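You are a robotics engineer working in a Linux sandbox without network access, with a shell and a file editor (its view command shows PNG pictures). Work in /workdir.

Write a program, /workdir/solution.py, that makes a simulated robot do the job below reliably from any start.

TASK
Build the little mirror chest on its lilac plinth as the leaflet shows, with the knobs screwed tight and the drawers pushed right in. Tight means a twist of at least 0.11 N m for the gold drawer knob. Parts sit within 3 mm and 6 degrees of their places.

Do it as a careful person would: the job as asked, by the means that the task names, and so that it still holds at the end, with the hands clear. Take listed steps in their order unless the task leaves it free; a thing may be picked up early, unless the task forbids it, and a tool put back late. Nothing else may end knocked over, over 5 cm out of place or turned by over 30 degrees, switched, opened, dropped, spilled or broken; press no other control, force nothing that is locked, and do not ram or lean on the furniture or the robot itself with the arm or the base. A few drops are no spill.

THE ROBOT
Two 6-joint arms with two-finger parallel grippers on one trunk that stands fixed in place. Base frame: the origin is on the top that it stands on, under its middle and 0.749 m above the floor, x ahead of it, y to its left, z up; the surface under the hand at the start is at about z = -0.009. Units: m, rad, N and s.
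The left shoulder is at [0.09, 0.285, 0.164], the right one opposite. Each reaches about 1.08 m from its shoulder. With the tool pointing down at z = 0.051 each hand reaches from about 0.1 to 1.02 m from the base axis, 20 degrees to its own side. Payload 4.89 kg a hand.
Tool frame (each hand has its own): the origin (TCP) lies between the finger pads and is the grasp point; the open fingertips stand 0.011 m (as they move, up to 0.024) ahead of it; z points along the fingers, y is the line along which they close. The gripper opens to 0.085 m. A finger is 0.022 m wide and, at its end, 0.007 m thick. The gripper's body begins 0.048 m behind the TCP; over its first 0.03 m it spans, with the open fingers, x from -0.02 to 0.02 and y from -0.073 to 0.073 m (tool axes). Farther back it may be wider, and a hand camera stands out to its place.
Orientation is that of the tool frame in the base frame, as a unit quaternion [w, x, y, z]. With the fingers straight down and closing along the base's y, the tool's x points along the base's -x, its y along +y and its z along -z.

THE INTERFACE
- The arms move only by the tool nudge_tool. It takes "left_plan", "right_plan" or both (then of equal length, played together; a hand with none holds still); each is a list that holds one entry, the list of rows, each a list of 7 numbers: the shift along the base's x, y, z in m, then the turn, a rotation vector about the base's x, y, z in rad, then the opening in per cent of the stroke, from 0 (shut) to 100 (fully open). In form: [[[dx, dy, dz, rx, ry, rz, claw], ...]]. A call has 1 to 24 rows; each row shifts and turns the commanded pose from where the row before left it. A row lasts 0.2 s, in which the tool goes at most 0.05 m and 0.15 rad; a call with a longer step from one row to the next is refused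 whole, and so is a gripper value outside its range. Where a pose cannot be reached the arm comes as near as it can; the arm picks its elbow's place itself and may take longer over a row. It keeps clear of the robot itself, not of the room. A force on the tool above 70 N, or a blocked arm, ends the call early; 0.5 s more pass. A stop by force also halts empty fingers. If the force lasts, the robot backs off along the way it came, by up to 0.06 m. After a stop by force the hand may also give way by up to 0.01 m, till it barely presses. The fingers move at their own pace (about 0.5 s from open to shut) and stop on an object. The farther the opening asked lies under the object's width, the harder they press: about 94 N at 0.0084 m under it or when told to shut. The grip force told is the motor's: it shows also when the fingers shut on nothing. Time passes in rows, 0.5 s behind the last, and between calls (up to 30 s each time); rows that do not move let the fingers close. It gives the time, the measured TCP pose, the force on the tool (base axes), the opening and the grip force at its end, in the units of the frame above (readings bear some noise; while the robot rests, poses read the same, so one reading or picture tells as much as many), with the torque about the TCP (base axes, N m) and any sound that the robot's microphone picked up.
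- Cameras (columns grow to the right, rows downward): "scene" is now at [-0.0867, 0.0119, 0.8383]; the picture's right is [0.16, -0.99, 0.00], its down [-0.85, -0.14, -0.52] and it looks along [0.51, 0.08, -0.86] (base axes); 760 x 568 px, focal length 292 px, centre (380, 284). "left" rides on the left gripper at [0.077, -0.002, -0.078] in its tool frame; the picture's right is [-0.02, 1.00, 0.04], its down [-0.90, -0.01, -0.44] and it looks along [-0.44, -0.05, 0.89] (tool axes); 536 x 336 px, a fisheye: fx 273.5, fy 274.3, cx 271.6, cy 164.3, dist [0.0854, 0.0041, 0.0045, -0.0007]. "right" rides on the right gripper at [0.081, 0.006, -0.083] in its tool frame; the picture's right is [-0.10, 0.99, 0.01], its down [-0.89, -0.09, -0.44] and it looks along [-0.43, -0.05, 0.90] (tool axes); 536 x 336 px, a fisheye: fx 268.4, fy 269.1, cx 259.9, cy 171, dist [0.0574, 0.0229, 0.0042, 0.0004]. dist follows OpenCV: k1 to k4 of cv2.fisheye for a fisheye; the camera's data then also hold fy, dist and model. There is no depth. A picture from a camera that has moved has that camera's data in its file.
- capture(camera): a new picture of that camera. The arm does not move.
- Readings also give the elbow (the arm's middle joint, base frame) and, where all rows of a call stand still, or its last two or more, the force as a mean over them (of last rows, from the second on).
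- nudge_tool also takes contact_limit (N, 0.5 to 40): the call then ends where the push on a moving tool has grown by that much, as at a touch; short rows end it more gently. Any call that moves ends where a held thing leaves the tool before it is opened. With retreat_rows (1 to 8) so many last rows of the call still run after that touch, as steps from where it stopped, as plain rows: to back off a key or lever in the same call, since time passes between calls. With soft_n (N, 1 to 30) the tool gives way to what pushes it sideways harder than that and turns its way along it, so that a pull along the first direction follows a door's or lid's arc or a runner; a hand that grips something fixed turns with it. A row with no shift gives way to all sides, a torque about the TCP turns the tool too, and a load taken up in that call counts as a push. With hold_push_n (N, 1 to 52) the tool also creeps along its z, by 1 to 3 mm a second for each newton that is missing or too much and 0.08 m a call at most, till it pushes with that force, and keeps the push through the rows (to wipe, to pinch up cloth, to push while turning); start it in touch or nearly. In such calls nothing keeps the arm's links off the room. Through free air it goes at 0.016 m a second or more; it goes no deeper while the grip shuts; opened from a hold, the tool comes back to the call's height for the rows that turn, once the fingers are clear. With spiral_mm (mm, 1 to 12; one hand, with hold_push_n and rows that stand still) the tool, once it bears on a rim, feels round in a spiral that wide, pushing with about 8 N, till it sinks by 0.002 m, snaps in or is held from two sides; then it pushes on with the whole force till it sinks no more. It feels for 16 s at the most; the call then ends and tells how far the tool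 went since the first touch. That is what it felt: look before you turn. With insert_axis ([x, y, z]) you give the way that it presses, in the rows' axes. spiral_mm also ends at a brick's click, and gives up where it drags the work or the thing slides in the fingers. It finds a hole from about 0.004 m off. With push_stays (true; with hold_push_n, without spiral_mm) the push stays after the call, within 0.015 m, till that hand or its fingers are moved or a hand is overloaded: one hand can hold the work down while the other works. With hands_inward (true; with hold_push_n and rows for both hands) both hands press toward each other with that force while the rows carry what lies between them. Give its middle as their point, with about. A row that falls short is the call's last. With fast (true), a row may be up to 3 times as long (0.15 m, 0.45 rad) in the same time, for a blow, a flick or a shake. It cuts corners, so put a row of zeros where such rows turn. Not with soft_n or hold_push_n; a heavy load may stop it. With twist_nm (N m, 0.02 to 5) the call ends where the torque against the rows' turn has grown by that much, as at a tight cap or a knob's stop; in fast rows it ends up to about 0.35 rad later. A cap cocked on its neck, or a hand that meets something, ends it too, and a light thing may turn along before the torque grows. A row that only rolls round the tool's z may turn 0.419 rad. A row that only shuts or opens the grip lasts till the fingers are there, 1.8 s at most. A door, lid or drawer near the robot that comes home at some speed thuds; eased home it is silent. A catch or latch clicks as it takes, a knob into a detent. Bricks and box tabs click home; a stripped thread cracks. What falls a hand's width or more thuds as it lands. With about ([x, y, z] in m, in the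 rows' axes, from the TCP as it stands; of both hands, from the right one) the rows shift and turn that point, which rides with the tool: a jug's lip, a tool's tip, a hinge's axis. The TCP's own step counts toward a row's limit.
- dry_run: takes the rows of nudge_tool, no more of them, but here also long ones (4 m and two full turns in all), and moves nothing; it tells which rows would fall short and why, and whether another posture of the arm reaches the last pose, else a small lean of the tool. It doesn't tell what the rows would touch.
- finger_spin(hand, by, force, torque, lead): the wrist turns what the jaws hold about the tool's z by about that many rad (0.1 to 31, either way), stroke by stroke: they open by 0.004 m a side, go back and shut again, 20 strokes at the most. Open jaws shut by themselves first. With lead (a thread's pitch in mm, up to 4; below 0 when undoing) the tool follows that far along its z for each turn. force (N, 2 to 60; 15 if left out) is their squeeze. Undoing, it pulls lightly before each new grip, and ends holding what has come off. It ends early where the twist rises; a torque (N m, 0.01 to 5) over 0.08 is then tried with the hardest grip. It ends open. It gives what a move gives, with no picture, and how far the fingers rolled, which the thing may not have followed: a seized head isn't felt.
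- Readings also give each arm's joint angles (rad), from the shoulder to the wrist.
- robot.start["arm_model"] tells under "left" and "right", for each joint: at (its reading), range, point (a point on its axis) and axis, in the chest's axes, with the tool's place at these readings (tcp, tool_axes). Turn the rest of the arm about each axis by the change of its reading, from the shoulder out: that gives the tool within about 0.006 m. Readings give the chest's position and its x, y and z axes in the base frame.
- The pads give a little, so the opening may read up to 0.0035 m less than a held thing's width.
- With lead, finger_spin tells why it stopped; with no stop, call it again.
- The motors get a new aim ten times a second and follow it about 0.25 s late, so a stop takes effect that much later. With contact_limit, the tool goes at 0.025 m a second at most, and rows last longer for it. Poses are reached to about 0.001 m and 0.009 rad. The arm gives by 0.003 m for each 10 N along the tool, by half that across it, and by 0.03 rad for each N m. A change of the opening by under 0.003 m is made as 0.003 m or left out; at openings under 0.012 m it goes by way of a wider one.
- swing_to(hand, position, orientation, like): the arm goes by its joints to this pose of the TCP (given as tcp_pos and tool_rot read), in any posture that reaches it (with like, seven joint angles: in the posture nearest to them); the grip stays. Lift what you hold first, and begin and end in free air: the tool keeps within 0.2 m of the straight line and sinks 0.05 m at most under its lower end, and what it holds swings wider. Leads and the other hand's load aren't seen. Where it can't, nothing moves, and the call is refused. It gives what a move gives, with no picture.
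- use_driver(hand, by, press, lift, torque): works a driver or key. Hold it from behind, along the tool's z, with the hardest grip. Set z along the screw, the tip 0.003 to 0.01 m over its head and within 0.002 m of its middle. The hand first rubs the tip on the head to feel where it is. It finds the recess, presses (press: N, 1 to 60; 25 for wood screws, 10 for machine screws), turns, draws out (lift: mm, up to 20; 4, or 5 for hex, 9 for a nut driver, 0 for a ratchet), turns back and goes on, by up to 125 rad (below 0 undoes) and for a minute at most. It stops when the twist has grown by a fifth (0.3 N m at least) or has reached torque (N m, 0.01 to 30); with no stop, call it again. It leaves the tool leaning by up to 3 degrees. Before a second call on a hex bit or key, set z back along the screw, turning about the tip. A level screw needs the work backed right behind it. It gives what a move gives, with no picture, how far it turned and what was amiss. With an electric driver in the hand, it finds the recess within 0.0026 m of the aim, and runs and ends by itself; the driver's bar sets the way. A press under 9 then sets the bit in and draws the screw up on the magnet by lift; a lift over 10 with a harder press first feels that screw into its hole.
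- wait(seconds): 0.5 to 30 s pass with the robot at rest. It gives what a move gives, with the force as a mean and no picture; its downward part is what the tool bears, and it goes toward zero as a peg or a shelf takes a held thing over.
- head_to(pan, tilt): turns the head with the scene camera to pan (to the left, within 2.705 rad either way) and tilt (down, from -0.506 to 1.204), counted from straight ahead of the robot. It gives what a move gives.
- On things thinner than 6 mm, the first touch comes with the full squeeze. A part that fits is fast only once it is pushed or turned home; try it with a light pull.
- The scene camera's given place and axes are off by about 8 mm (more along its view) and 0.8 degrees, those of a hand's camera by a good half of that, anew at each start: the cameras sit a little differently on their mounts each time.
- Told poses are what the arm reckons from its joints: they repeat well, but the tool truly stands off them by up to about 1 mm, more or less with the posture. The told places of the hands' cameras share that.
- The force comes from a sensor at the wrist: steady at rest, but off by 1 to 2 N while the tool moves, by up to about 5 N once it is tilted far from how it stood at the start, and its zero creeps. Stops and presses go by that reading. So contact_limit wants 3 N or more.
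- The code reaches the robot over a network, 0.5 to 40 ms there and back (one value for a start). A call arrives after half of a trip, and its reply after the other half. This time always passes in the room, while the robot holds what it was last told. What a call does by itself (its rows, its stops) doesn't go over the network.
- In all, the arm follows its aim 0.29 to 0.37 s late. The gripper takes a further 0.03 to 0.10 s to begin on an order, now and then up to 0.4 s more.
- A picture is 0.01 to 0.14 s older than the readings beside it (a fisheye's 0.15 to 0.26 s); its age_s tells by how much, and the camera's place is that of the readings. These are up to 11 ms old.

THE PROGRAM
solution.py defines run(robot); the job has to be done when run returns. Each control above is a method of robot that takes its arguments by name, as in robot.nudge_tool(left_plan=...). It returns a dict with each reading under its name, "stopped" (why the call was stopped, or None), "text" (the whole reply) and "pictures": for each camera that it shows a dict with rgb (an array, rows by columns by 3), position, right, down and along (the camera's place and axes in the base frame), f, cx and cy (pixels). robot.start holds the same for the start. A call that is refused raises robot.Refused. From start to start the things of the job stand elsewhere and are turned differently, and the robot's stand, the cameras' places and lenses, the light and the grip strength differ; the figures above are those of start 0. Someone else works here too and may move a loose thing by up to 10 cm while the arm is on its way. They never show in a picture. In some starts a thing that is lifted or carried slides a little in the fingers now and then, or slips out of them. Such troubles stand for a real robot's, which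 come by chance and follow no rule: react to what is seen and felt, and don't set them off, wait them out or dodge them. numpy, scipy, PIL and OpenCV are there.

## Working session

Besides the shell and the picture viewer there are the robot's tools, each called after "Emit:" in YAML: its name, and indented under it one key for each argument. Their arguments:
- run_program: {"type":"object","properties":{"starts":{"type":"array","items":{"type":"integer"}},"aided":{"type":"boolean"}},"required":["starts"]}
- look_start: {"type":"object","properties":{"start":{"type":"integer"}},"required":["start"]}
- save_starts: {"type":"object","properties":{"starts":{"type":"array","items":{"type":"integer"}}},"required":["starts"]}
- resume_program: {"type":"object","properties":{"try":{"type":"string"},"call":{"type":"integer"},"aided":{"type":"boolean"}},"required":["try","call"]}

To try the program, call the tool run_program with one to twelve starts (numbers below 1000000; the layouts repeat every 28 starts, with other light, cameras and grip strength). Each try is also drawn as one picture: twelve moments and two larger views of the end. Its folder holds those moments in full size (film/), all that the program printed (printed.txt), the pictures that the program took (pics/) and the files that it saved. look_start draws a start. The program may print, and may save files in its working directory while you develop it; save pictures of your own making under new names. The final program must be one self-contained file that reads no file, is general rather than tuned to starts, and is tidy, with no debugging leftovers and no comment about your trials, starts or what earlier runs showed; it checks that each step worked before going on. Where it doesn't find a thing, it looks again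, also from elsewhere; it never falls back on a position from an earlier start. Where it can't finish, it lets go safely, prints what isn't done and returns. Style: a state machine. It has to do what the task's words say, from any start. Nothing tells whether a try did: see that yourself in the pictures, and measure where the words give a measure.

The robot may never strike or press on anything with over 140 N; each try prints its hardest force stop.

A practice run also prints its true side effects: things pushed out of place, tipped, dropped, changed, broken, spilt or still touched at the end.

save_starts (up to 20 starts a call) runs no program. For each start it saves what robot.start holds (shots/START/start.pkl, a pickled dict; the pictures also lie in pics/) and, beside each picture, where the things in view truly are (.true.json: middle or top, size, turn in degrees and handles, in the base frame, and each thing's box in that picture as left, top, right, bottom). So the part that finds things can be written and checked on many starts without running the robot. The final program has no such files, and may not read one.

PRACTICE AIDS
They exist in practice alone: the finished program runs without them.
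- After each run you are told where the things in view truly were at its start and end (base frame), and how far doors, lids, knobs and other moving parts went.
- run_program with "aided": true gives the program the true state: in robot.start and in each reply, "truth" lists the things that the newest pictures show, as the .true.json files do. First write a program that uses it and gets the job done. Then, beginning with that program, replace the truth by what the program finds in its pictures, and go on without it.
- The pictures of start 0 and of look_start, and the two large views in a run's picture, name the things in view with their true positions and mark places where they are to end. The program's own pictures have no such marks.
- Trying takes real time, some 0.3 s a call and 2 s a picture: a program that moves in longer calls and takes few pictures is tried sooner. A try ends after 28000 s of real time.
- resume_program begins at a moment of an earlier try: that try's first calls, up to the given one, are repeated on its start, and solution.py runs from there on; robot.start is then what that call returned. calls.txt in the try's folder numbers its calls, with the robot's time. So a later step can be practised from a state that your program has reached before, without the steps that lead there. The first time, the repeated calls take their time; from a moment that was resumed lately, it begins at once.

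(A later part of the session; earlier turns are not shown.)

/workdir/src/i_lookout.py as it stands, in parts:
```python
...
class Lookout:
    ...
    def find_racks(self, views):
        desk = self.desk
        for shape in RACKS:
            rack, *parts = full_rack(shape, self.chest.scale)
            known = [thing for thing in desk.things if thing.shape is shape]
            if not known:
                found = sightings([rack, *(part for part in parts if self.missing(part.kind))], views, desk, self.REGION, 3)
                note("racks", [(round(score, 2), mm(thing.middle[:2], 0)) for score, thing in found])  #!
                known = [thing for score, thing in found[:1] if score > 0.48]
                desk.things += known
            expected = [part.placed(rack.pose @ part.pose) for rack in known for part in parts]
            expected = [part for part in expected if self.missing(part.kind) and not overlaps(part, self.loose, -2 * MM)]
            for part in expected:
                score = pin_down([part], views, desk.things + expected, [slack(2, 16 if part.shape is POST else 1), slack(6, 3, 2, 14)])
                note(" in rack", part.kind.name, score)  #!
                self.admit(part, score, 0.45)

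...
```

```bash
cd /workdir; cat dev/knobs.py; for s in 9 14 16 19 21 24 10 15 20; do echo "== $s"; python3 dev/knobs.py 030_start$s | cut -c1-250 | tail -3; done
```

```text
import sys,re,ast,glob
for run in sys.argv[1:]:
  for d in sorted(glob.glob(f'/workdir/runs/{run}')):
    print('---',d.split('/')[-1]); on=False; last=None
    for l in open(d+'/log.txt'):
        w=l.split()
        if w[2]=='plan': on=w[3]=='Screwing'
        if not on or w[2] in('==','chest','host','part'): continue
        L=[ast.literal_eval(x) for x in re.findall(r'\[[-0-9., e]*\]',l)]
        key=w[2]+(w[3] if w[2]=='feel' else '')
        if key!=last: print(('\n'+w[1]+' ' if w[2]=='plan' else '| ')+key,end=' ')
        last=key
        if w[2]=='feel': k=int(w[3]); print('%.1f:%.1f'%(L[0][k],L[1][k]),end=' ')
        elif w[2]=='stroke': print(('S' if float(w[3])<.9 else '')+'%d'%round(100*L[0][5]),end=' ')
        elif w[2]=='tighten': print('%d'%round(100*L[0][5]),end=' ')
        elif w[2]=='load': print(w[3],L[0][0],L[0][2],end=' ')
        elif w[2] in('grip','seated?'): print(*w[3:5],end=' ')
        elif w[2]=='pressing': print(L[0][2],end=' ')
        else: print(' '.join(w[3:])[:90],end=' ')
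    print()
== 9
#441 plan Screwing knob right 3.36 tilt 55.0 | grip 19.6 19.8 | load 0.8 0.7 0.5 | strokes [80.0, -70.0, 10.0] | pressing 29.9 | load 0.69 0.4 -1.8 | feel2 9.6:1.1 9.2:4.7 8.9:4.9 8.5:7.5 | feel1 0.3:0.4 0.2:3.5 | stroke 3 0 2 0 0 1 -2 -2 -6 1 -3 0 -
#634 plan Screwing knob right 3.35 tilt 55.0 | grip 19.6 19.8 | load 0.8 0.7 -1.6 | strokes [80.0, -40.0, 40.0] | pressing 27.6 | load 0.72 -0.1 -0.2 | feel2 8.6:0.2 7.9:1.8 7.7:4.0 7.3:6.6 | feel1 0.2:2.4 0.0:5.8 | stroke 1 1 -5 -5 3 3 1 -2 4 1 3 1 
#834 plan Screwing knob right 3.99 tilt 55.0 | grip 19.2 19.8 | load 0.8 1.1 -1.7 | strokes [70.0, -70.0, 0.0] | pressing 29.4 | load 0.73 -0.1 -0.2 | feel2 9.3:0.0 8.5:1.6 8.1:2.8 8.1:6.1 | feel1 0.1:2.6 | stroke -4 2 -2 2 0 4 7 2 0 1 1 -1 -1 -2 3 -
== 14
#724 plan Screwing knob right 3.34 tilt 55.0 | forget knob [219.0, -224.0, 7.0] | TROUBLE the knob is not where it was | fallen? knob 0.94 [291.0, -295.0, 5.0] [(0.95, [290.0, -294.0, 5.0], [-0.0, 0.02, 1.0])] 
#760 plan Screwing knob right 6.23 tilt 55.0 | grip 19.1 19.9 | load 0.76 -0.1 -0.0 | strokes [80.0, -70.0, 10.0] | pressing 28.5 | load 0.76 -0.0 0.1 | feel2 9.0:0.3 8.3:0.0 7.7:0.2 6.1:-0.3 5.1:0.6 3.8:0.2 3.8:0.6 3.2:3.3 2.8:5.2 | feel1 -0.5:1.5 -
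#935 plan Screwing knob right 5.01 tilt 55.0 | grip 19.6 19.9 | load 0.77 -0.3 -0.4 | strokes [60.0, -40.0, 20.0] | pressing 29.1 | load 0.74 0.6 0.6 | feel2 8.4:0.7 7.7:1.0 6.3:1.2 6.3:1.2 5.3:2.7 5.1:5.2 | feel1 -0.4:1.5 -0.6:6.3 | stroke -2 -1 6 1
== 16
#518 plan Screwing knob right 3.89 tilt 55.0 | grip 19.1 19.6 | load 0.84 0.1 -0.0 | strokes [70.0, -60.0, 10.0] | pressing 28.0 | load 0.82 -0.1 -0.2 | feel2 8.9:-0.0 7.8:0.4 7.1:0.7 6.1:1.0 5.6:1.4 4.9:3.7 4.7:5.1 | feel1 -0.0:2.6 | stroke -2 0 1 1
#704 plan Screwing knob right 4.1 tilt 55.0 | grip 19.1 19.6 | load 0.81 0.4 0.3 | strokes [70.0, -60.0, 10.0] | pressing 27.6 | load 0.89 -0.1 -0.3 | feel2 8.3:-0.1 7.5:0.1 6.3:-0.3 6.0:0.9 5.3:1.0 4.3:2.3 4.0:4.4 3.8:7.4 | feel1 -0.1:2.5 -0.1:4.9 |
#885 plan Screwing knob right 3.99 tilt 55.0 | grip 19.1 19.6 | load 0.78 0.9 0.8 | strokes [80.0, -40.0, 40.0] | pressing 27.4 | load 0.81 -0.1 -0.2 | feel2 8.2:-0.3 7.3:-0.4 6.4:-0.2 5.5:0.4 5.2:2.4 4.9:4.4 4.6:8.4 | feel1 -0.2:2.8 | stroke -1 1 2 
== 19
#443 plan Screwing knob right 3.34 tilt 55.0 | grip 20.4 20.7 | load 0.81 0.5 0.4 | strokes [80.0, -40.0, 40.0] | pressing 27.7 | load 0.85 -0.0 -0.2 | feel2 9.0:0.1 7.9:0.3 6.7:0.6 5.7:0.4 5.2:2.6 5.1:4.3 4.6:6.3 | feel1 -0.5:3.1 | stroke -1 0 -5 3 
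#677 plan Screwing knob right 3.41 tilt 55.0 | grip 20.4 20.7 | load 0.71 1.0 0.8 | strokes [80.0, -40.0, 40.0] | pressing 29.4 | load 0.77 0.1 -0.1 | feel2 9.0:0.3 7.9:0.6 7.0:0.4 6.0:0.1 4.7:-0.1 4.5:2.6 4.3:3.6 4.3:7.3 | feel1 -0.1:2.1 -0.1:3.3 | 
#863 plan Screwing knob right 4.24 tilt 55.0 | grip 20.4 20.7 | load 0.86 1.1 1.0 | strokes [70.0, -10.0, 60.0] | pressing 27.0 | load 0.75 -1.3 1.6 | feel2 8.9:-0.2 8.1:0.0 6.8:0.1 5.9:-0.5 4.8:-0.0 3.8:0.2 2.9:0.1 2.0:-0.1 0.6:-0.3 -0.1:1.8 -0.2:4.
== 21
#585 plan Screwing knob right 5.9 tilt 55.0 | grip 19.6 19.8 | load 0.81 0.8 -1.1 | strokes [50.0, -40.0, 10.0] | pressing 26.8 | load 0.85 -0.1 -0.2 | feel2 9.0:1.9 8.7:3.3 8.4:6.8 | feel1 -0.4:2.8 | stroke 2 -3 3 2 5 3 3 0 0 0 0 0 0 2 -3 2 3 -4 3 0
#858 plan Screwing knob right 3.55 tilt 55.0 | grip 19.2 19.8 | load 0.75 0.3 0.2 | strokes [80.0, -70.0, 10.0] | pressing 27.1 | load 0.79 -0.2 -0.3 | feel2 9.0:0.4 8.1:-0.1 7.1:2.2 7.0:3.2 6.5:6.9 | feel1 0.7:3.3 | stroke 7 6 -5 0 0 3 4 -1 4 -2 2 2
#1085 plan Screwing knob right 7.7 tilt 55.0 | grip 19.6 19.8 | load 0.79 0.0 -0.0 | strokes [40.0, -40.0, 0.0] | pressing 28.8 | load 0.72 -0.3 -0.2 | feel2 8.3:-0.0 7.3:-0.4 6.6:1.1 6.2:2.3 5.7:5.6 | feel1 0.3:2.5 0.1:5.0 | stroke 5 2 -1 -1 -2 1 2 
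== 24
#461 plan Screwing knob right 3.64 tilt 55.0 | grip 20.7 21.2 | load 0.71 0.2 0.1 | strokes [80.0, -40.0, 40.0] | pressing 28.2 | load 0.73 -1.7 0.3 | feel2 8.9:0.0 7.9:0.3 6.9:0.1 5.9:-0.1 4.9:-0.2 3.9:0.4 3.7:2.5 3.4:5.9 | feel1 -0.0:0.5 -0.0:3.1 |
#648 plan Screwing knob right 3.51 tilt 55.0 | grip 20.7 21.2 | load 0.72 -0.4 -0.3 | strokes [80.0, -40.0, 40.0] | pressing 27.6 | load 0.72 0.2 0.2 | feel2 9.0:0.5 7.8:0.5 6.8:0.2 5.7:-0.4 5.1:1.3 4.6:1.2 3.7:1.5 3.5:5.2 | feel1 -0.1:2.7 | stroke 1
#841 plan Screwing knob right 4.34 tilt 55.0 | grip 20.7 21.2 | load 0.71 0.1 -0.7 | strokes [70.0, -40.0, 30.0] | pressing 25.2 | load 0.71 0.2 0.1 | feel2 8.8:0.1 7.9:-0.4 7.0:-0.1 6.1:2.7 5.8:5.4 | feel1 -0.4:2.6 | stroke -3 1 -4 3 0 2 -3 -2 2 -5 
== 10
#1000 plan Screwing knob left 4.05 tilt 45.0 | grip 0.0 20.0 | TROUBLE the knob is not between the fingers 
#1010 plan Screwing knob left 7.64 tilt 55.0 | forget knob [199.0, -102.0, 4.0] | TROUBLE the knob is not where it was | doubt pane 0.94 | fallen? knob 0.95 [154.0, -140.0, 4.0] [(1.04, [154.0, -140.0, 3.0], [-0.02, -0.02, 1.0])] 
#1045 plan Screwing knob left 7.63 tilt 45.0 | grip 19.9 20.0 | load 0.77 -0.5 -0.5 | strokes [80.0, -10.0, 70.0] | pressing 28.5 | load 0.82 0.1 0.1 | feel2 7.7:0.3 6.5:0.1 5.3:-0.1 5.4:0.0 4.4:1.3 4.1:4.0 3.7:5.8 | feel1 -0.1:1.4 -0.3:6.6 | stroke 
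== 15
#445 plan Screwing knob right 3.74 tilt 55.0 | grip 18.8 19.4 | load 0.73 0.5 0.4 | strokes [80.0, -70.0, 10.0] | pressing 27.5 | load 0.78 0.7 -1.8 | feel2 8.5:-0.2 7.7:-0.4 6.9:1.4 6.5:4.9 6.3:6.2 | feel1 0.1:2.8 | stroke -2 2 -6 -3 2 0 1 0 1 0 -2 
#600 plan Screwing knob right 3.69 tilt 55.0 | grip 19.2 19.4 | load 0.76 0.5 0.6 | strokes [80.0, -70.0, 10.0] | pressing 27.1 | load 0.76 0.1 0.3 | feel2 8.5:0.1 7.5:-0.1 6.2:-0.2 5.7:1.8 4.4:0.5 3.7:0.2 2.9:3.3 2.7:6.5 | feel1 -0.7:0.6 -0.8:3.0 | 
#762 plan Screwing knob right 4.09 tilt 55.0 | grip 18.8 19.4 | load 0.77 -0.2 -0.1 | strokes [80.0, -40.0, 40.0] | pressing 28.2 | load 0.72 0.8 0.8 | feel2 8.1:-0.1 6.8:-0.6 5.9:-0.6 5.1:0.3 4.9:2.8 4.7:5.7 | feel1 -0.1:1.3 -0.1:3.2 | stroke 0 -1 1
== 20
#498 plan Screwing knob right 3.5 tilt 55.0 | grip 19.5 19.6 | load 0.73 -0.1 -0.2 | strokes [80.0, -70.0, 10.0] | pressing 27.3 | load 0.73 -0.0 0.0 | feel2 8.8:-0.1 7.9:0.1 6.8:0.0 6.0:0.1 5.1:0.0 4.0:0.0 3.3:1.4 3.2:3.8 2.7:7.1 | feel1 -0.6:2.3 -0
#684 plan Screwing knob right 3.96 tilt 55.0 | grip 18.7 19.6 | load 0.83 0.6 0.4 | strokes [80.0, -40.0, 40.0] | pressing 28.0 | load 0.79 -0.1 -0.2 | feel2 8.1:-0.2 7.3:0.7 6.0:-0.2 5.5:1.0 5.1:3.3 4.8:5.9 | feel1 -0.5:2.8 | stroke 4 -2 4 2 0 -4 -5
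#858 plan Screwing knob right 4.93 tilt 55.0 | grip 19.5 19.6 | load 0.76 0.4 0.2 | strokes [70.0, -70.0, 0.0] | pressing 27.3 | load 0.74 0.0 -0.1 | feel2 8.4:-0.1 7.5:0.4 6.8:0.6 5.6:0.1 5.0:1.0 4.8:3.9 4.6:6.9 | feel1 -0.2:3.3 | stroke 3 3 3 0 6 3
```

```bash
cd /workdir; sed -i 's/for score, thing in found\[:1\] if score > 0.48\]/for score, thing in found[:1] if score > 0.43]/' src/i_lookout.py; for s in 9 14 16 19 21 24 10 15 20; do python3 dev/knobs.py 030_start$s | grep feel1 | python3 -c "
import sys
for l in sys.stdin:
    t=l[l.index('| stroke ',l.rindex('feel1')):].split('|'); w=t[1].split(); print($s,l.count('feel2'),len(w)-1,' '.join(w[-2:]),'|'.join(x.replace('tighten','T').replace('stroke','') for x in t[2:] if 'said' not in x and 'seated' not in x)[:120])"; done
```

```text
9 1 31 11 12  T 10 36 |  S36 
9 1 31 4 13  T 12 37 |  S38 
9 1 36 8 11  T 8 29 35 27 23 23 18 26 35 |  S28 
14 1 30 2 40  T 13 54 |  S50 
14 1 23 6 24  T 13 21 34 38 |  S44 
14 1 28 0 16  T 5 11 21 1 -2 8 18 3 6 16 8 |  S6 4 9 16 | T 12 45 |  S51 
16 1 25 3 12  T 7 15 25 31 31 32 29 17 29 31 39 |  S38 
16 1 25 -3 12  T 11 37 |  S29 
16 1 22 -1 17  T 10 43 |  S44 
19 1 14 -2 13  T 5 -11 -8 -7 -16 -13 -15 -4 -10 -12 -14 |  S1 1 -3 17 | T 1 -3 -11 0 9 -4 -3 0 4 11 5 |  S8 0 -8 2 5 -6 3 9 5 1 3 4 21
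19 1 29 6 22  T 11 29 37 |  S41 
19 1 4 1 13  T -3 -4 1 -10 -2 0 -4 -6 -9 0 -11 |  S-2 -1 4 0 -1 1 -3 8 0 4 1 5 1 0 -2 0 4 3 -5 -6 3 1 -2 0 2 -4 7 0 9 10 17 | T 12 2
21 1 47 5 12  T 12 38 |  S39 
21 1 29 4 14  T 5 33 33 28 21 25 12 11 11 6 -5 |  S14 9 10 7 6 6 10 3 | T -2 26 36 |  S42 
21 1 61 9 11  T 6 25 24 24 15 14 7 2 6 8 9 |  S32 
24 1 28 1 31  T 9 54 |  S52 
24 1 28 5 23  T 9 57 |  S55 
24 1 32 6 41  T 6 53 |  S67 
10 2 39 5 11  T 10 44 |  S42 
10 1 32 0 16  T 8 20 23 24 40 |  S41 
10 1 36 4 14  T 14 52 |  S50 
15 1 23 1 9   S-2 | T 12 62 |  S64 
15 1 23 6 18  T 14 44 |  S48 
15 1 23 2 40  T 12 31 67 |  S76 
20 1 26 -3 23  T 10 50 |  S53 
20 1 26 -6 9   S3 | T 9 45 |  S40 
20 1 29 -2 1   19 | T 1 36 |  S38 
```

```bash
cd /workdir; wc -l src/*.py dev/fake.py; cat dev/fakes.sh; cat dev/build.py; cat dev/fake.py
```

```text
   113 src/a_poses.py
   211 src/b_shapes.py
   219 src/c_parts.py
   207 src/d_arm.py
   189 src/e_desk.py
   282 src/f_views.py
   299 src/g_search.py
   264 src/h_plans.py
   341 src/i_lookout.py
   402 src/j_skills.py
   200 src/k_builder.py
    56 dev/fake.py
  2783 total
#!/bin/bash
# run the stand-in on several starts, two at a time
cd /workdir; python3 dev/build.py dev
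echo "$@" | tr ' ' '\n' | xargs -P2 -I{} sh -c 'python3 dev/fake.py {} > /tmp/f{}.txt 2>&1'
for s in "$@"; do echo "$(tail -1 /tmp/f$s.txt) | $(grep -h ' plan ' runs/fake$s/log.txt | awk '$4=="Handling"{printf "%s ",$5} $4=="Dragging"{printf "DRAG "}') | $(head -n -1 /tmp/f$s.txt | uniq -c | cut -c7-62 | tr '\n' ';')"; done
"""python3 dev/build.py final | EXP.py [RUN CALL|STATE_INDEX]"""
import sys,glob,pickle,base64,re
src=''.join(open(f).read() for f in sorted(glob.glob('/workdir/src/*.py')))
def records(path):
    with open(path,'rb') as f:
        while True:
            try: yield pickle.load(f)
            except EOFError: return
if __name__=='__main__':
    if sys.argv[1]=='final': src=''.join(l for l in src.splitlines(True) if not l.rstrip().endswith('#!'))
    else:
        src+=open('/workdir/dev/hooks.py').read()+'\nRESUME=None\n'
        if len(sys.argv)>2:
            S=[s for s in records(glob.glob(f'/workdir/runs/{sys.argv[2]}/states.pkl')[0]) if s[0]==int(sys.argv[3])][-1 if len(sys.argv)<5 else int(sys.argv[4])]; print('resume',S[:2])
            src+='RESUME=%r\n'%base64.b64encode(pickle.dumps(S))
        src+=''.join(open('/workdir/dev/'+f).read() for f in sys.argv[1].split(',') if f!='dev')
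        if len(sys.argv)>2 and sys.argv[1]=='dev': src+='def run(robot):\n    b,state=restore(robot); b.run(State[state])\n'
    compile(src,'solution.py','exec'); open('/workdir/solution.py','w').write(src)
"""Kinematic stand-in for the robot: python3 dev/fake.py START..."""
import os; os.environ['OMP_NUM_THREADS']='1'
import pickle,json,sys,glob,runpy,os,numpy as np
from scipy.spatial.transform import Rotation
def truth_of(s):
    T=[]
    for f in sorted(glob.glob(f'/workdir/shots/{s}/pics/*.true.json'))[::-1]:
        for t in json.load(open(f))['things']:
            if not any(t['name']==u['name'] and t['centre']==u['centre'] for u in T): T.append(t)
    return T
class Fake:
    class Refused(Exception): pass
    def __init__(s,start,G):
        s.start=pickle.load(open(f'/workdir/shots/{start}/start.pkl','rb')); s.start['truth']=truth_of(start); s.r=dict(s.start); s.G=G; s.calls=0; s.pics=0
        s.L={h:G['Linkage'](s.start['arm_model'][h],s.start['chest position']) for h in('left','right')}
    def out(s): s.calls+=1; return {k:v for k,v in s.r.items() if k not in('pictures','arm_model')}
    def nudge_tool(s,**k):
        for h in s.L:
            for row in k.get(h+'_plan',[[]])[0]:
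                assert len(k[h+'_plan'][0])<=24 and np.linalg.norm(row[:3])<=.05 and np.linalg.norm(row[3:6])<=.15,row
                s.r[h+'_tcp_pos']=np.array(s.r[h+'_tcp_pos'])+row[:3]; R=Rotation.from_rotvec(row[3:6])*Rotation.from_quat(np.roll(s.r[h+'_tool_rot'],-1)); s.r[h+'_tool_rot']=np.roll(R.as_quat(),1)
                q,m=s.L[h].solve(s.G['pose'](s.r[h+'_tcp_pos'],R.as_matrix())[None]); q=np.insert(q[0],2,0)
                assert m[0]>-.05 and np.abs(q-s.r[h+'_joint angles']).max()<.8,(m,q)
                s.r[h+'_joint angles']=q; s.r[h+'_grip_width']=max(row[6]*.000853,min(s.floor(h),s.r[h+'_grip_width'])); s.r[h+'_wrist_force']=[0,0,k.get('hold_push_n',0)]; s.r['time']+=.2
        s.r['time']+=.5; return s.out()
    def wait(s,seconds): s.r['time']+=seconds; return s.out()
    def head_to(s,**k): return s.out()
    def capture(s,camera): s.pics+=1; return dict(pictures={camera:s.start['pictures'][camera]},stopped=None)
def stubs(G,f,start):
    from types import SimpleNamespace as N
    g=N(**G); T=truth_of(start); t=[t for t in T if 'plinth' in t['name']][0]; sc=t['size'][0]/.21
    things=[g.Thing(g.PLINTH,g.true_pose(t),sc)]+[g.Part(g.KINDS[n],g.true_pose(t),sc) for t in T for k,n in g.TRUE.items() if k in t['name']]
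    by={p.kind.name:p for p in things[1:]}; lw=by['long wall']; side=np.sign(lw.to_own(by['short wall'].middle)[1]); W,P=g.RACKS
    things+=[g.Thing(W,lw.at(0,side*54.7,-5)@g.turned(g.EZ*np.pi*(side<0)),sc),g.Thing(P,by['pane'].at(0,0,-5),sc)]
    rng=np.random.default_rng(int(start))
    while sum(t.shape is g.KNOB for t in things)<3:
        k=g.Part(g.KINDS['knob'],g.pose((rng.uniform(.2,.42),rng.uniform(-.3,0),things[0].pose[2,3])),sc)
        if not g.overlaps(k,things,-.035): things.append(k)
    def sightings(models,views,desk,*a):
        return [(1.,t.placed(t.pose)) for t in things if t.shape is models[0].shape and not g.overlaps(t,[o for o in desk.things if o.shape is t.shape],0)]
    G.update(sightings=sightings,fit=lambda *a,**k:np.ones(50),edge_support=lambda *a:np.ones(50),colour_share=lambda *a:1.,calibrate=lambda p,v:setattr(p,'pose',things[0].pose) or np.zeros(len(v)),likely_spots=lambda *a:[(1,things[0].pose)],best_views=lambda t,v,*a:v[:1],seen_share=lambda *a:1.)
    room=G['find_room']; e=g.Eyes(g.Link(f),[g.Arm(g.Link(f),s) for s in g.SIDES]); v=e.view('scene'); G['find_room']=lambda view,h:room(v,h)
    def floor(h):
        j=G['_S']['b'].job
        return j.span if j and j.arm.side==h and G['_S'].get('state') in('FETCH','DELIVER','RECOVER') else 0
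    f.floor=floor; n=[0]
    def wrench(s): n[0]+=1; return np.r_[0,n[0]*2.,n[0]*2.,0,0,.3*(s.arm.opening<s.arm.span)]
    g.Screwing.wrench=wrench; g.Eyes.look=G['_look']
if __name__=='__main__':
    import time,traceback
    for st in sys.argv[1:]:
        d=f'/workdir/runs/fake{st}'; os.system(f'rm -rf {d}; mkdir -p {d}'); os.chdir(d); G={}; exec(compile(open('/workdir/solution.py').read(),'/workdir/solution.py','exec'),G); t0=time.time()
        f=Fake(st,G)
        try: stubs(G,f,st); G['run'](f)
        except Exception: print(traceback.format_exc(-3))
        print('start',st,'t',round(f.r['time']),'calls',f.calls,'pics',f.pics,'cpu',round(time.time()-t0))
```

```bash
cd /workdir; cat src/j_skills.py
```

```text
# ------------------------------------------------------------------ handling the parts

class Handling:
    """Carries out a plan: takes a part, and sets it down again."""

    def __init__(self, lookout, plan):
        self.lookout, self.desk, self.chest = lookout, lookout.desk, lookout.chest
        self.plan, self.arm, self.part, self.place = plan, plan.arm, plan.part, plan.place
        self.span = plan.grip.width * plan.part.scale

    def look(self):
        return self.lookout.eyes.look(self.arm.side)

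    def hover(self):
        """Bring the open hand before the part; gives the view from there."""
        plan, arm = self.plan, self.arm
        self.desk.make_way(arm, backed([plan.pick, plan.goal @ inverse(plan.hold)], (0, HOVER)))
        arm.opening = self.span + PICK_GAP
        self.desk.travel(arm, plan.pick @ pose(-EZ * HOVER))
        return self.look()

    def pinch(self, tool):
        arm = self.arm
        arm.settle(tool @ pose(-EZ * HOVER * 0.7))
        if arm.glide(tool, 0.12, contact_limit=8):
            raise Trouble(f"the fingers met something on their way to the {self.part.kind.name}")
        arm.settle(tool)
        arm.grip(0)
        note("  grip", mm(arm.width), mm(self.span), r1(arm.force))  #!
        if not -4 * MM < arm.width - self.span < 2 * MM:
            raise Trouble(f"the {self.part.kind.name} is not between the fingers")

    def take(self):
        """Lift the part; tells False if it has moved, so that the plan is out of date."""
        plan, arm, part = self.plan, self.arm, self.part
        part.pose = plan.pick @ plan.hold
        view = self.hover()
        self.lookout.see_part(part, [view], slack(3, 3, 1, 0.7), slack(14, 14, 1, 0.7))
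        if self.place and part.shape is POST and not part.examined and groove_support(part, view, self.desk.things) < 0.6:
            self.lookout.find_groove(part, arm)
            return False
        distance, angle = apart(plan.pick, part.pose @ inverse(plan.hold))
        if distance > 6 * MM or angle > 10 * DEG:
            return False
        self.plan = plan._replace(pick=part.pose @ inverse(plan.hold))
        self.pinch(self.plan.pick)
        arm.load, arm.hold, arm.span = part, plan.hold, arm.width
        arm.follow(arm.line(arm.aim, pose(EZ * 0.02) @ arm.aim, 0.2))
        return True

    def let_go(self):
        self.arm.load = None
        self.arm.grip(self.span + RELEASE_GAP)
        self.desk.back_off(self.arm)

    def lower(self):
        """Go straight down till the part bears on something, and let it go there."""
        height = self.part.to_world(self.part.shape.cover)[:, 2].min() - self.desk.height
        self.arm.glide(pose(-EZ * (height + 0.01)) @ self.arm.aim, 0.045, contact_limit=4)
        self.let_go()

    def set_down(self, goal):
        arm = self.arm
        self.desk.travel(arm, pose(EZ * 0.04) @ goal @ inverse(arm.hold))
        arm.settle(pose(EZ * 0.02) @ goal @ inverse(arm.hold))
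        self.lower()
        note("  set down", rel(goal, self.part.pose))  #!
        self.part.pose = goal
        self.lookout.see_part(self.part, [self.look()], slack(3, 3, 1, 0.7), slack(14, 14, 1, 0.7))

    def deliver(self):
        self.set_down(self.plan.goal)

    def put_back(self):
        self.set_down(self.plan.pick @ self.plan.hold)

    def break_off(self):
        """Get the hand clear after a step has failed."""
        if self.arm.lost_load:
            self.lookout.forget(self.arm.load)
            self.arm.load = None
        if not self.arm.load and self.desk.clearance(self.arm, self.arm.tool, self.arm.width)[0] < 0.02:
            self.arm.grip(max(self.arm.opening, self.arm.width + RELEASE_GAP))
            self.desk.back_off(self.arm)


class Dragging(Handling):
    """Slides the plinth across the desk by its long wall."""

    def deliver(self):
        chest, arm, tool = self.chest, self.arm, inverse(self.plan.hold)
        self.lookout.see_chest([self.hover()])
        self.pinch(chest.plinth.pose @ tool)
        stopped = arm.play(arm.line(chest.plinth.pose, self.plan.goal, 0.3) @ tool, contact_limit=15)
        move_all(chest.things, arm.tool @ inverse(chest.plinth.pose @ tool))
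        self.let_go()
        self.lookout.see_chest([self.look()])
        if stopped:
            raise Trouble("the plinth did not slide freely")


class Pushing(Handling):
    """Pushes a drawer home. Once it is there, the whole chest slides on a little."""

    def tool_at(self, out):
        return self.chest.goal(self.place) @ pose(EZ * out) @ inverse(self.plan.hold)

    def deliver(self):
        arm, out = self.arm, self.chest.standing_out(self.place)
        self.desk.make_way(arm, [self.tool_at(0), self.tool_at(0.05)])
        arm.opening = self.plan.grip.width
        self.desk.travel(arm, self.tool_at(out + 0.025))
        self.lookout.see_chest([self.look()], but=self.place.part)
        arm.settle(self.tool_at(out + 6 * MM))
        arm.glide(self.tool_at(-2.5 * MM), 0.06, contact_limit=12)
        arm.glide(self.tool_at(8 * MM))
        self.place.part.pose = self.chest.goal(self.place)
        self.place.pushes += 1
        self.desk.back_off(arm)


class Fitting(Handling):
    """Fits a part into its place, and tries again a little to the side if it does not go in."""

    OFFSETS = np.array([(0, 0), (0, 0.8), (0, -0.8), (0.9, 0), (-0.9, 0), (1.7, 0.4), (-1.7, -0.4)]) * MM

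    def __init__(self, lookout, plan):
        super().__init__(lookout, plan)
        self.depth = self.part.kind.depth * self.part.scale
        self.lead, self.views = 4 * MM + self.depth / 10, []

    @property
    def goal(self):
        return self.chest.goal(self.place)

    @property
    def left(self):
        """How far the part still has to go."""
        return (inverse(self.goal) @ self.part.pose)[2, 3]

    def tool_at(self, out, up=0.0):
        return self.goal @ pose((0, up, out)) @ inverse(self.arm.hold)

    def measure(self, across=True):
        """See where the chest stands, and how the part sits in the fingers, if asked also from the side."""
        lookout, view = self.lookout, self.look()
        self.views.append(view)
        lookout.see_chest(self.views)
        way = [self.tool_at(self.depth), *backed(self.tool_at(self.part.kind.short), (0, 0.07))[0]]
        side = lookout.look_across(self.arm, apply(self.goal, EZ * (self.depth + 0.02)), way) if across else []
        lookout.see_load(self.arm, [view, *side])

    def size_up(self, tools, across=True):
        """Measure from each of the poses, and see how the parts sit that are to take this one."""
        self.views = []
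        for tool in tools[:-1]:
            if self.desk.reach(self.arm, tool):
                self.measure(across=False)
        self.desk.travel(self.arm, tools[-1])
        self.measure(across)
        for host in self.chest.mouths(self.place)[1]:
            if host is not self.chest.plinth:
                start = host.pose  #!
                fit([host], self.views, self.desk.things, slack(0.7, 0.7, 0.3))
                note("  host", rel(start, host.pose))  #!

    def line_up(self, offset):
        """Bring the part's tips before the mouths of its seat, as near as the motors' resolution allows."""
        arm, part, axes = self.arm, self.part, self.goal[:3, :3]
        targets = self.chest.mouths(self.place)[0] + axes @ [*offset, self.lead]
        for _ in range(4):
            points, exact = part.to_world(part.kind.tips), step_between(part.pose, self.goal)[3:]
            turns = (np.round(exact / Arm.RESOLUTION[3:]) + list(itertools.product((-1, 0, 1), repeat=3))) * Arm.RESOLUTION[3:]
            misses = targets - apply(turned(turns, arm.tool[:3, 3]), points)
            shifts = np.round(misses.mean(1) / Arm.RESOLUTION[:3]) * Arm.RESOLUTION[:3]
            errors = np.abs((misses - shifts[:, None]) @ axes * [1, 1, 0.25]).max((1, 2))
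            k = np.argmin(errors + 0.008 * norm(turns - exact))
            if np.abs((targets - points) @ axes * [1, 1, 0.25]).max() < max(0.3 * MM, errors[k] + 0.1 * MM):
                break
            arm.nudge(np.r_[shifts[k], turns[k]])
        note("  lined up", _, mm(offset), mm((part.to_world(part.kind.tips) - targets)[[0, -1]] @ axes))  #!

    def push(self, out, limit):
        """Move the part straight on till it is that far out of its place, or bears on something."""
        self.arm.rest()
        self.arm.glide(pose(self.goal[:3, 2] * (out - self.left)) @ self.arm.aim, 0.045, contact_limit=limit)
        note("  pushed", rel(self.goal, self.part.pose), r1(self.arm.force))  #!

    def draw_out(self):
        self.arm.settle(pose(self.goal[:3, 2] * max(0.0, self.depth + self.lead - self.left)) @ self.arm.aim)

    def deliver(self):
        self.approach()
        for offset in self.OFFSETS:
            if self.attempt(offset):
                return self.finish()
            self.draw_out()
            self.views = []
        raise Trouble(f"the {self.part.kind.name} does not go into its place")

    def finish(self):
        self.place.part = self.part
        self.let_go()

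    def break_off(self):
        super().break_off()
        if self.arm.load and apart(self.goal @ pose(EZ * self.left), self.part.pose)[0] < 0.01:
            self.draw_out()


class Seating(Fitting):
    """Lowers a part into its slots or onto its pegs."""

    @property
    def entered(self):
        return self.left < max(0.4 * self.depth, self.depth - 8 * MM)

    def approach(self):
        asides = (0.09, -0.09, 0) if self.part.kind.name == "top" else (0,)
        self.size_up([self.tool_at(self.depth + 0.05) @ pose(EY * aside) for aside in asides])
        self.arm.settle(self.tool_at(self.depth + 0.03))
        if self.arm.glide(self.tool_at(self.depth + self.lead + MM), 0.12, contact_limit=5):
            raise Trouble(f"the {self.part.kind.name} met something above its place")

    def attempt(self, offset):
        self.measure()
        self.line_up(offset)
        self.push(-2 * MM, 5)
        if not self.entered:
            self.push(-3 * MM, 9)
        firm = not any(host.shape is POST for host in self.chest.mouths(self.place)[1])
        if firm and not self.entered:
            self.arm.play([self.arm.aim] * 3, hold_push_n=15, spiral_mm=3)
            note("  spiral", rel(self.goal, self.part.pose), r1(self.arm.force))  #!
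            self.push(-2 * MM, 5)
        if self.entered and self.left > 1.5 * MM:
            self.push(-2 * MM, 8)
        return self.entered

    def finish(self):
        super().finish()
        self.part.pose = self.goal


class Sliding(Fitting):
    """Slides a drawer into its bay, as far as the fingers can follow."""

    FLOAT = 2 * MM

    def approach(self):
        self.size_up([self.tool_at(self.depth + 0.02, 0.04)])
        self.arm.settle(self.tool_at(self.depth + 0.015, self.FLOAT))

    def attempt(self, offset):
        """The chest is light: a drawer that misses pushes it along, which only a look can tell."""
        self.measure()
        self.line_up(1.5 * offset[::-1] + (0, self.FLOAT))
        self.push(self.depth - 12 * MM, 4)
        self.lookout.see_chest([self.look()])
        if self.left > self.depth - 6 * MM:
            return False
        self.push(self.part.kind.short, 5)
        return self.left < self.depth - 0.03

    def finish(self):
        left = self.left
        super().finish()
        self.part.pose = self.goal @ pose(EZ * left)


class Screwing(Fitting):
    """Screws a knob onto its drawer while the other hand holds the chest down.

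    The hand is too bulky to lie along the stud, so it slants and swings round it, stroke by stroke.
    """

    SNUG, TIGHT, FIRM, MOST_TWIST = 0.11, 0.22, 0.35, 0.6
    LONG_THREAD, MOST_TURN = 48, 70

    def __init__(self, lookout, plan):
        super().__init__(lookout, plan)
        self.helper, self.strokes, self.stud = self.desk.other(self.arm), None, None

    def swing(self, start, end, out):
        """The tool's way between two points of the stroke (0 to 1), with the knob that far out."""
        shares = np.linspace(start, end, 2 + int(abs(end - start) * self.strokes.swing / 0.12))
        return swung(self.stud, self.arm.hold, self.strokes.first + shares * self.strokes.swing, out)

    def tool_in_stroke(self, where, out):
        return self.swing(where, where, out)[0]

    def wrench(self):
        """The force and the torque on the tool, in the stud's frame."""
        arm = self.arm
        torque = arm.reading("moment") + np.cross(arm.tool[:3, 3] - self.stud[:3, 3], arm.force)
        return (np.array([arm.force, torque]) @ self.stud[:3, :3]).ravel()

    def feel(self, axis, steps, force):
        """Creep against an axis of the stud till that force is felt; tells whether it was."""
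        self.arm.rest()
        idle = self.wrench()
        for _ in range(steps):
            self.arm.play([pose(-self.stud[:3, axis] * MM) @ self.arm.aim] * 3)
            note("   feel", axis, rel(self.stud, self.arm.tool @ self.arm.hold)[:3], r1(self.wrench() - idle)[:3])  #!
            if (self.wrench() - idle)[axis] > force:
                return True
        return False

    def plan_strokes(self):
        self.stud = self.goal
        self.strokes = strokes(self.desk.without(self.part), self.chest, self.arm, self.goal, self.arm.hold)
        note("  strokes", r1(np.array(self.strokes[:3]) / DEG))  #!
        if self.strokes.swing < 15 * DEG:
            raise Trouble("there is no room to turn the knob")

    def approach(self):
        helper = self.helper
        self.size_up([self.tool_at(0.045)], across=False)
        self.plan_strokes()
        helper.opening = 0.0
        self.desk.travel(helper, pose(EZ * 0.03) @ self.strokes.pressing)
        helper.settle(pose(EZ * 4 * MM) @ self.strokes.pressing)
        idle, helper.busy = helper.force, True
        helper.play([helper.aim] * 10, hold_push_n=28, push_stays=True)
        note("  pressing", r1(helper.force - idle), rel(self.strokes.pressing, helper.tool))  #!
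        if (helper.force - idle)[2] < 15:
            raise Trouble("the chest could not be held down")
        self.size_up([self.tool_in_stroke(0.5, KNOB_STANDOFF)], across=False)
        self.arm.follow(self.swing(0.5, 1, KNOB_STANDOFF))

    def attempt(self, offset):
        """Start the thread. If it has caught, the drawer follows a pull and then bears the knob."""
        arm, mouth = self.arm, self.chest.mouths(self.place)[0][0]
        self.stud = self.goal @ pose(np.r_[apply(inverse(self.goal), mouth)[:2] + 1.3 * offset, 0])
        arm.follow(self.swing(1, 0, 0.016))
        arm.settle(self.tool_in_stroke(0, self.depth + 2 * MM))
        self.feel(2, 12, 5)
        out = (inverse(self.stud) @ arm.aim @ arm.hold)[2, 3]
        touch = (inverse(self.stud) @ self.part.pose)[2, 3] + 0.5 * MM
        arm.follow(self.swing(0, 1, out))
        self.stud = self.stud @ pose(EZ * (touch - KNOB_OUT))
        arm.glide(self.tool_in_stroke(1, self.depth + 3 * MM), 0.1)
        caught = self.feel(1, 4, 2.5)
        arm.glide(self.tool_in_stroke(1, self.depth + 3 * MM))
        return caught

    @property
    def progress(self):
        """Where in the stroke the tool stands."""
        x, y = (inverse(self.stud) @ self.arm.aim @ self.arm.hold)[:2, 0]
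        return (np.arctan2(-y, x) - self.strokes.first) / self.strokes.swing

    def regrip(self, opening):
        self.arm.arrive(self.swing(self.progress, 0, KNOB_OUT))
        self.arm.grip(opening)

    def release(self):
        """Open the fingers; tells the twist that the knob bore till then."""
        loaded = self.wrench()
        self.arm.grip(self.arm.span + RELEASE_GAP)
        note("   stroke", r1(self.progress, 2), r1(loaded - self.wrench(), 2))  #!
        return (loaded - self.wrench())[5]

    def stroke(self):
        """Turn the knob on with a light grip, which slips before the thread can suffer."""
        self.regrip(self.arm.span - 3.5 * MM)
        path = [*self.swing(0, 1, KNOB_OUT)[1:], *self.swing(1, 1, KNOB_OUT)]
        stopped = self.arm.play(path, twist_nm=self.MOST_TWIST)
        return max(self.release(), self.SNUG * stopped)

    def tighten(self):
        """Turn the knob on with a full grip, in small steps, till it resists firmly."""
        self.regrip(0)
        self.arm.rest()
        idle = self.wrench()
        for angle in np.arange(2, 24, 2) * DEG:
            self.arm.play([self.tool_in_stroke(angle / self.strokes.swing, KNOB_OUT)] * 3)
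            note("   tighten", r1(self.wrench() - idle, 2))  #!
            if (self.wrench() - idle)[5] > self.FIRM:
                break
        return self.release()

    def finish(self):
        arm, place = self.arm, self.place
        arm.glide(self.tool_in_stroke(1, KNOB_OUT), 0.1)
        place.part, place.fault, arm.load, self.part.pose = self.part, "is not tight", None, self.goal
        arm.grip(arm.span + RELEASE_GAP)
        for turn in np.arange(0, self.MOST_TURN, self.strokes.swing):
            if (self.stroke() >= self.SNUG or turn > self.LONG_THREAD) and self.tighten() > self.TIGHT:
                place.fault = None
                break
        self.break_off()

    def break_off(self):
        try:
            super().break_off()
        finally:
            if self.helper.busy:
                self.helper.busy = False
                self.desk.back_off(self.helper)
```

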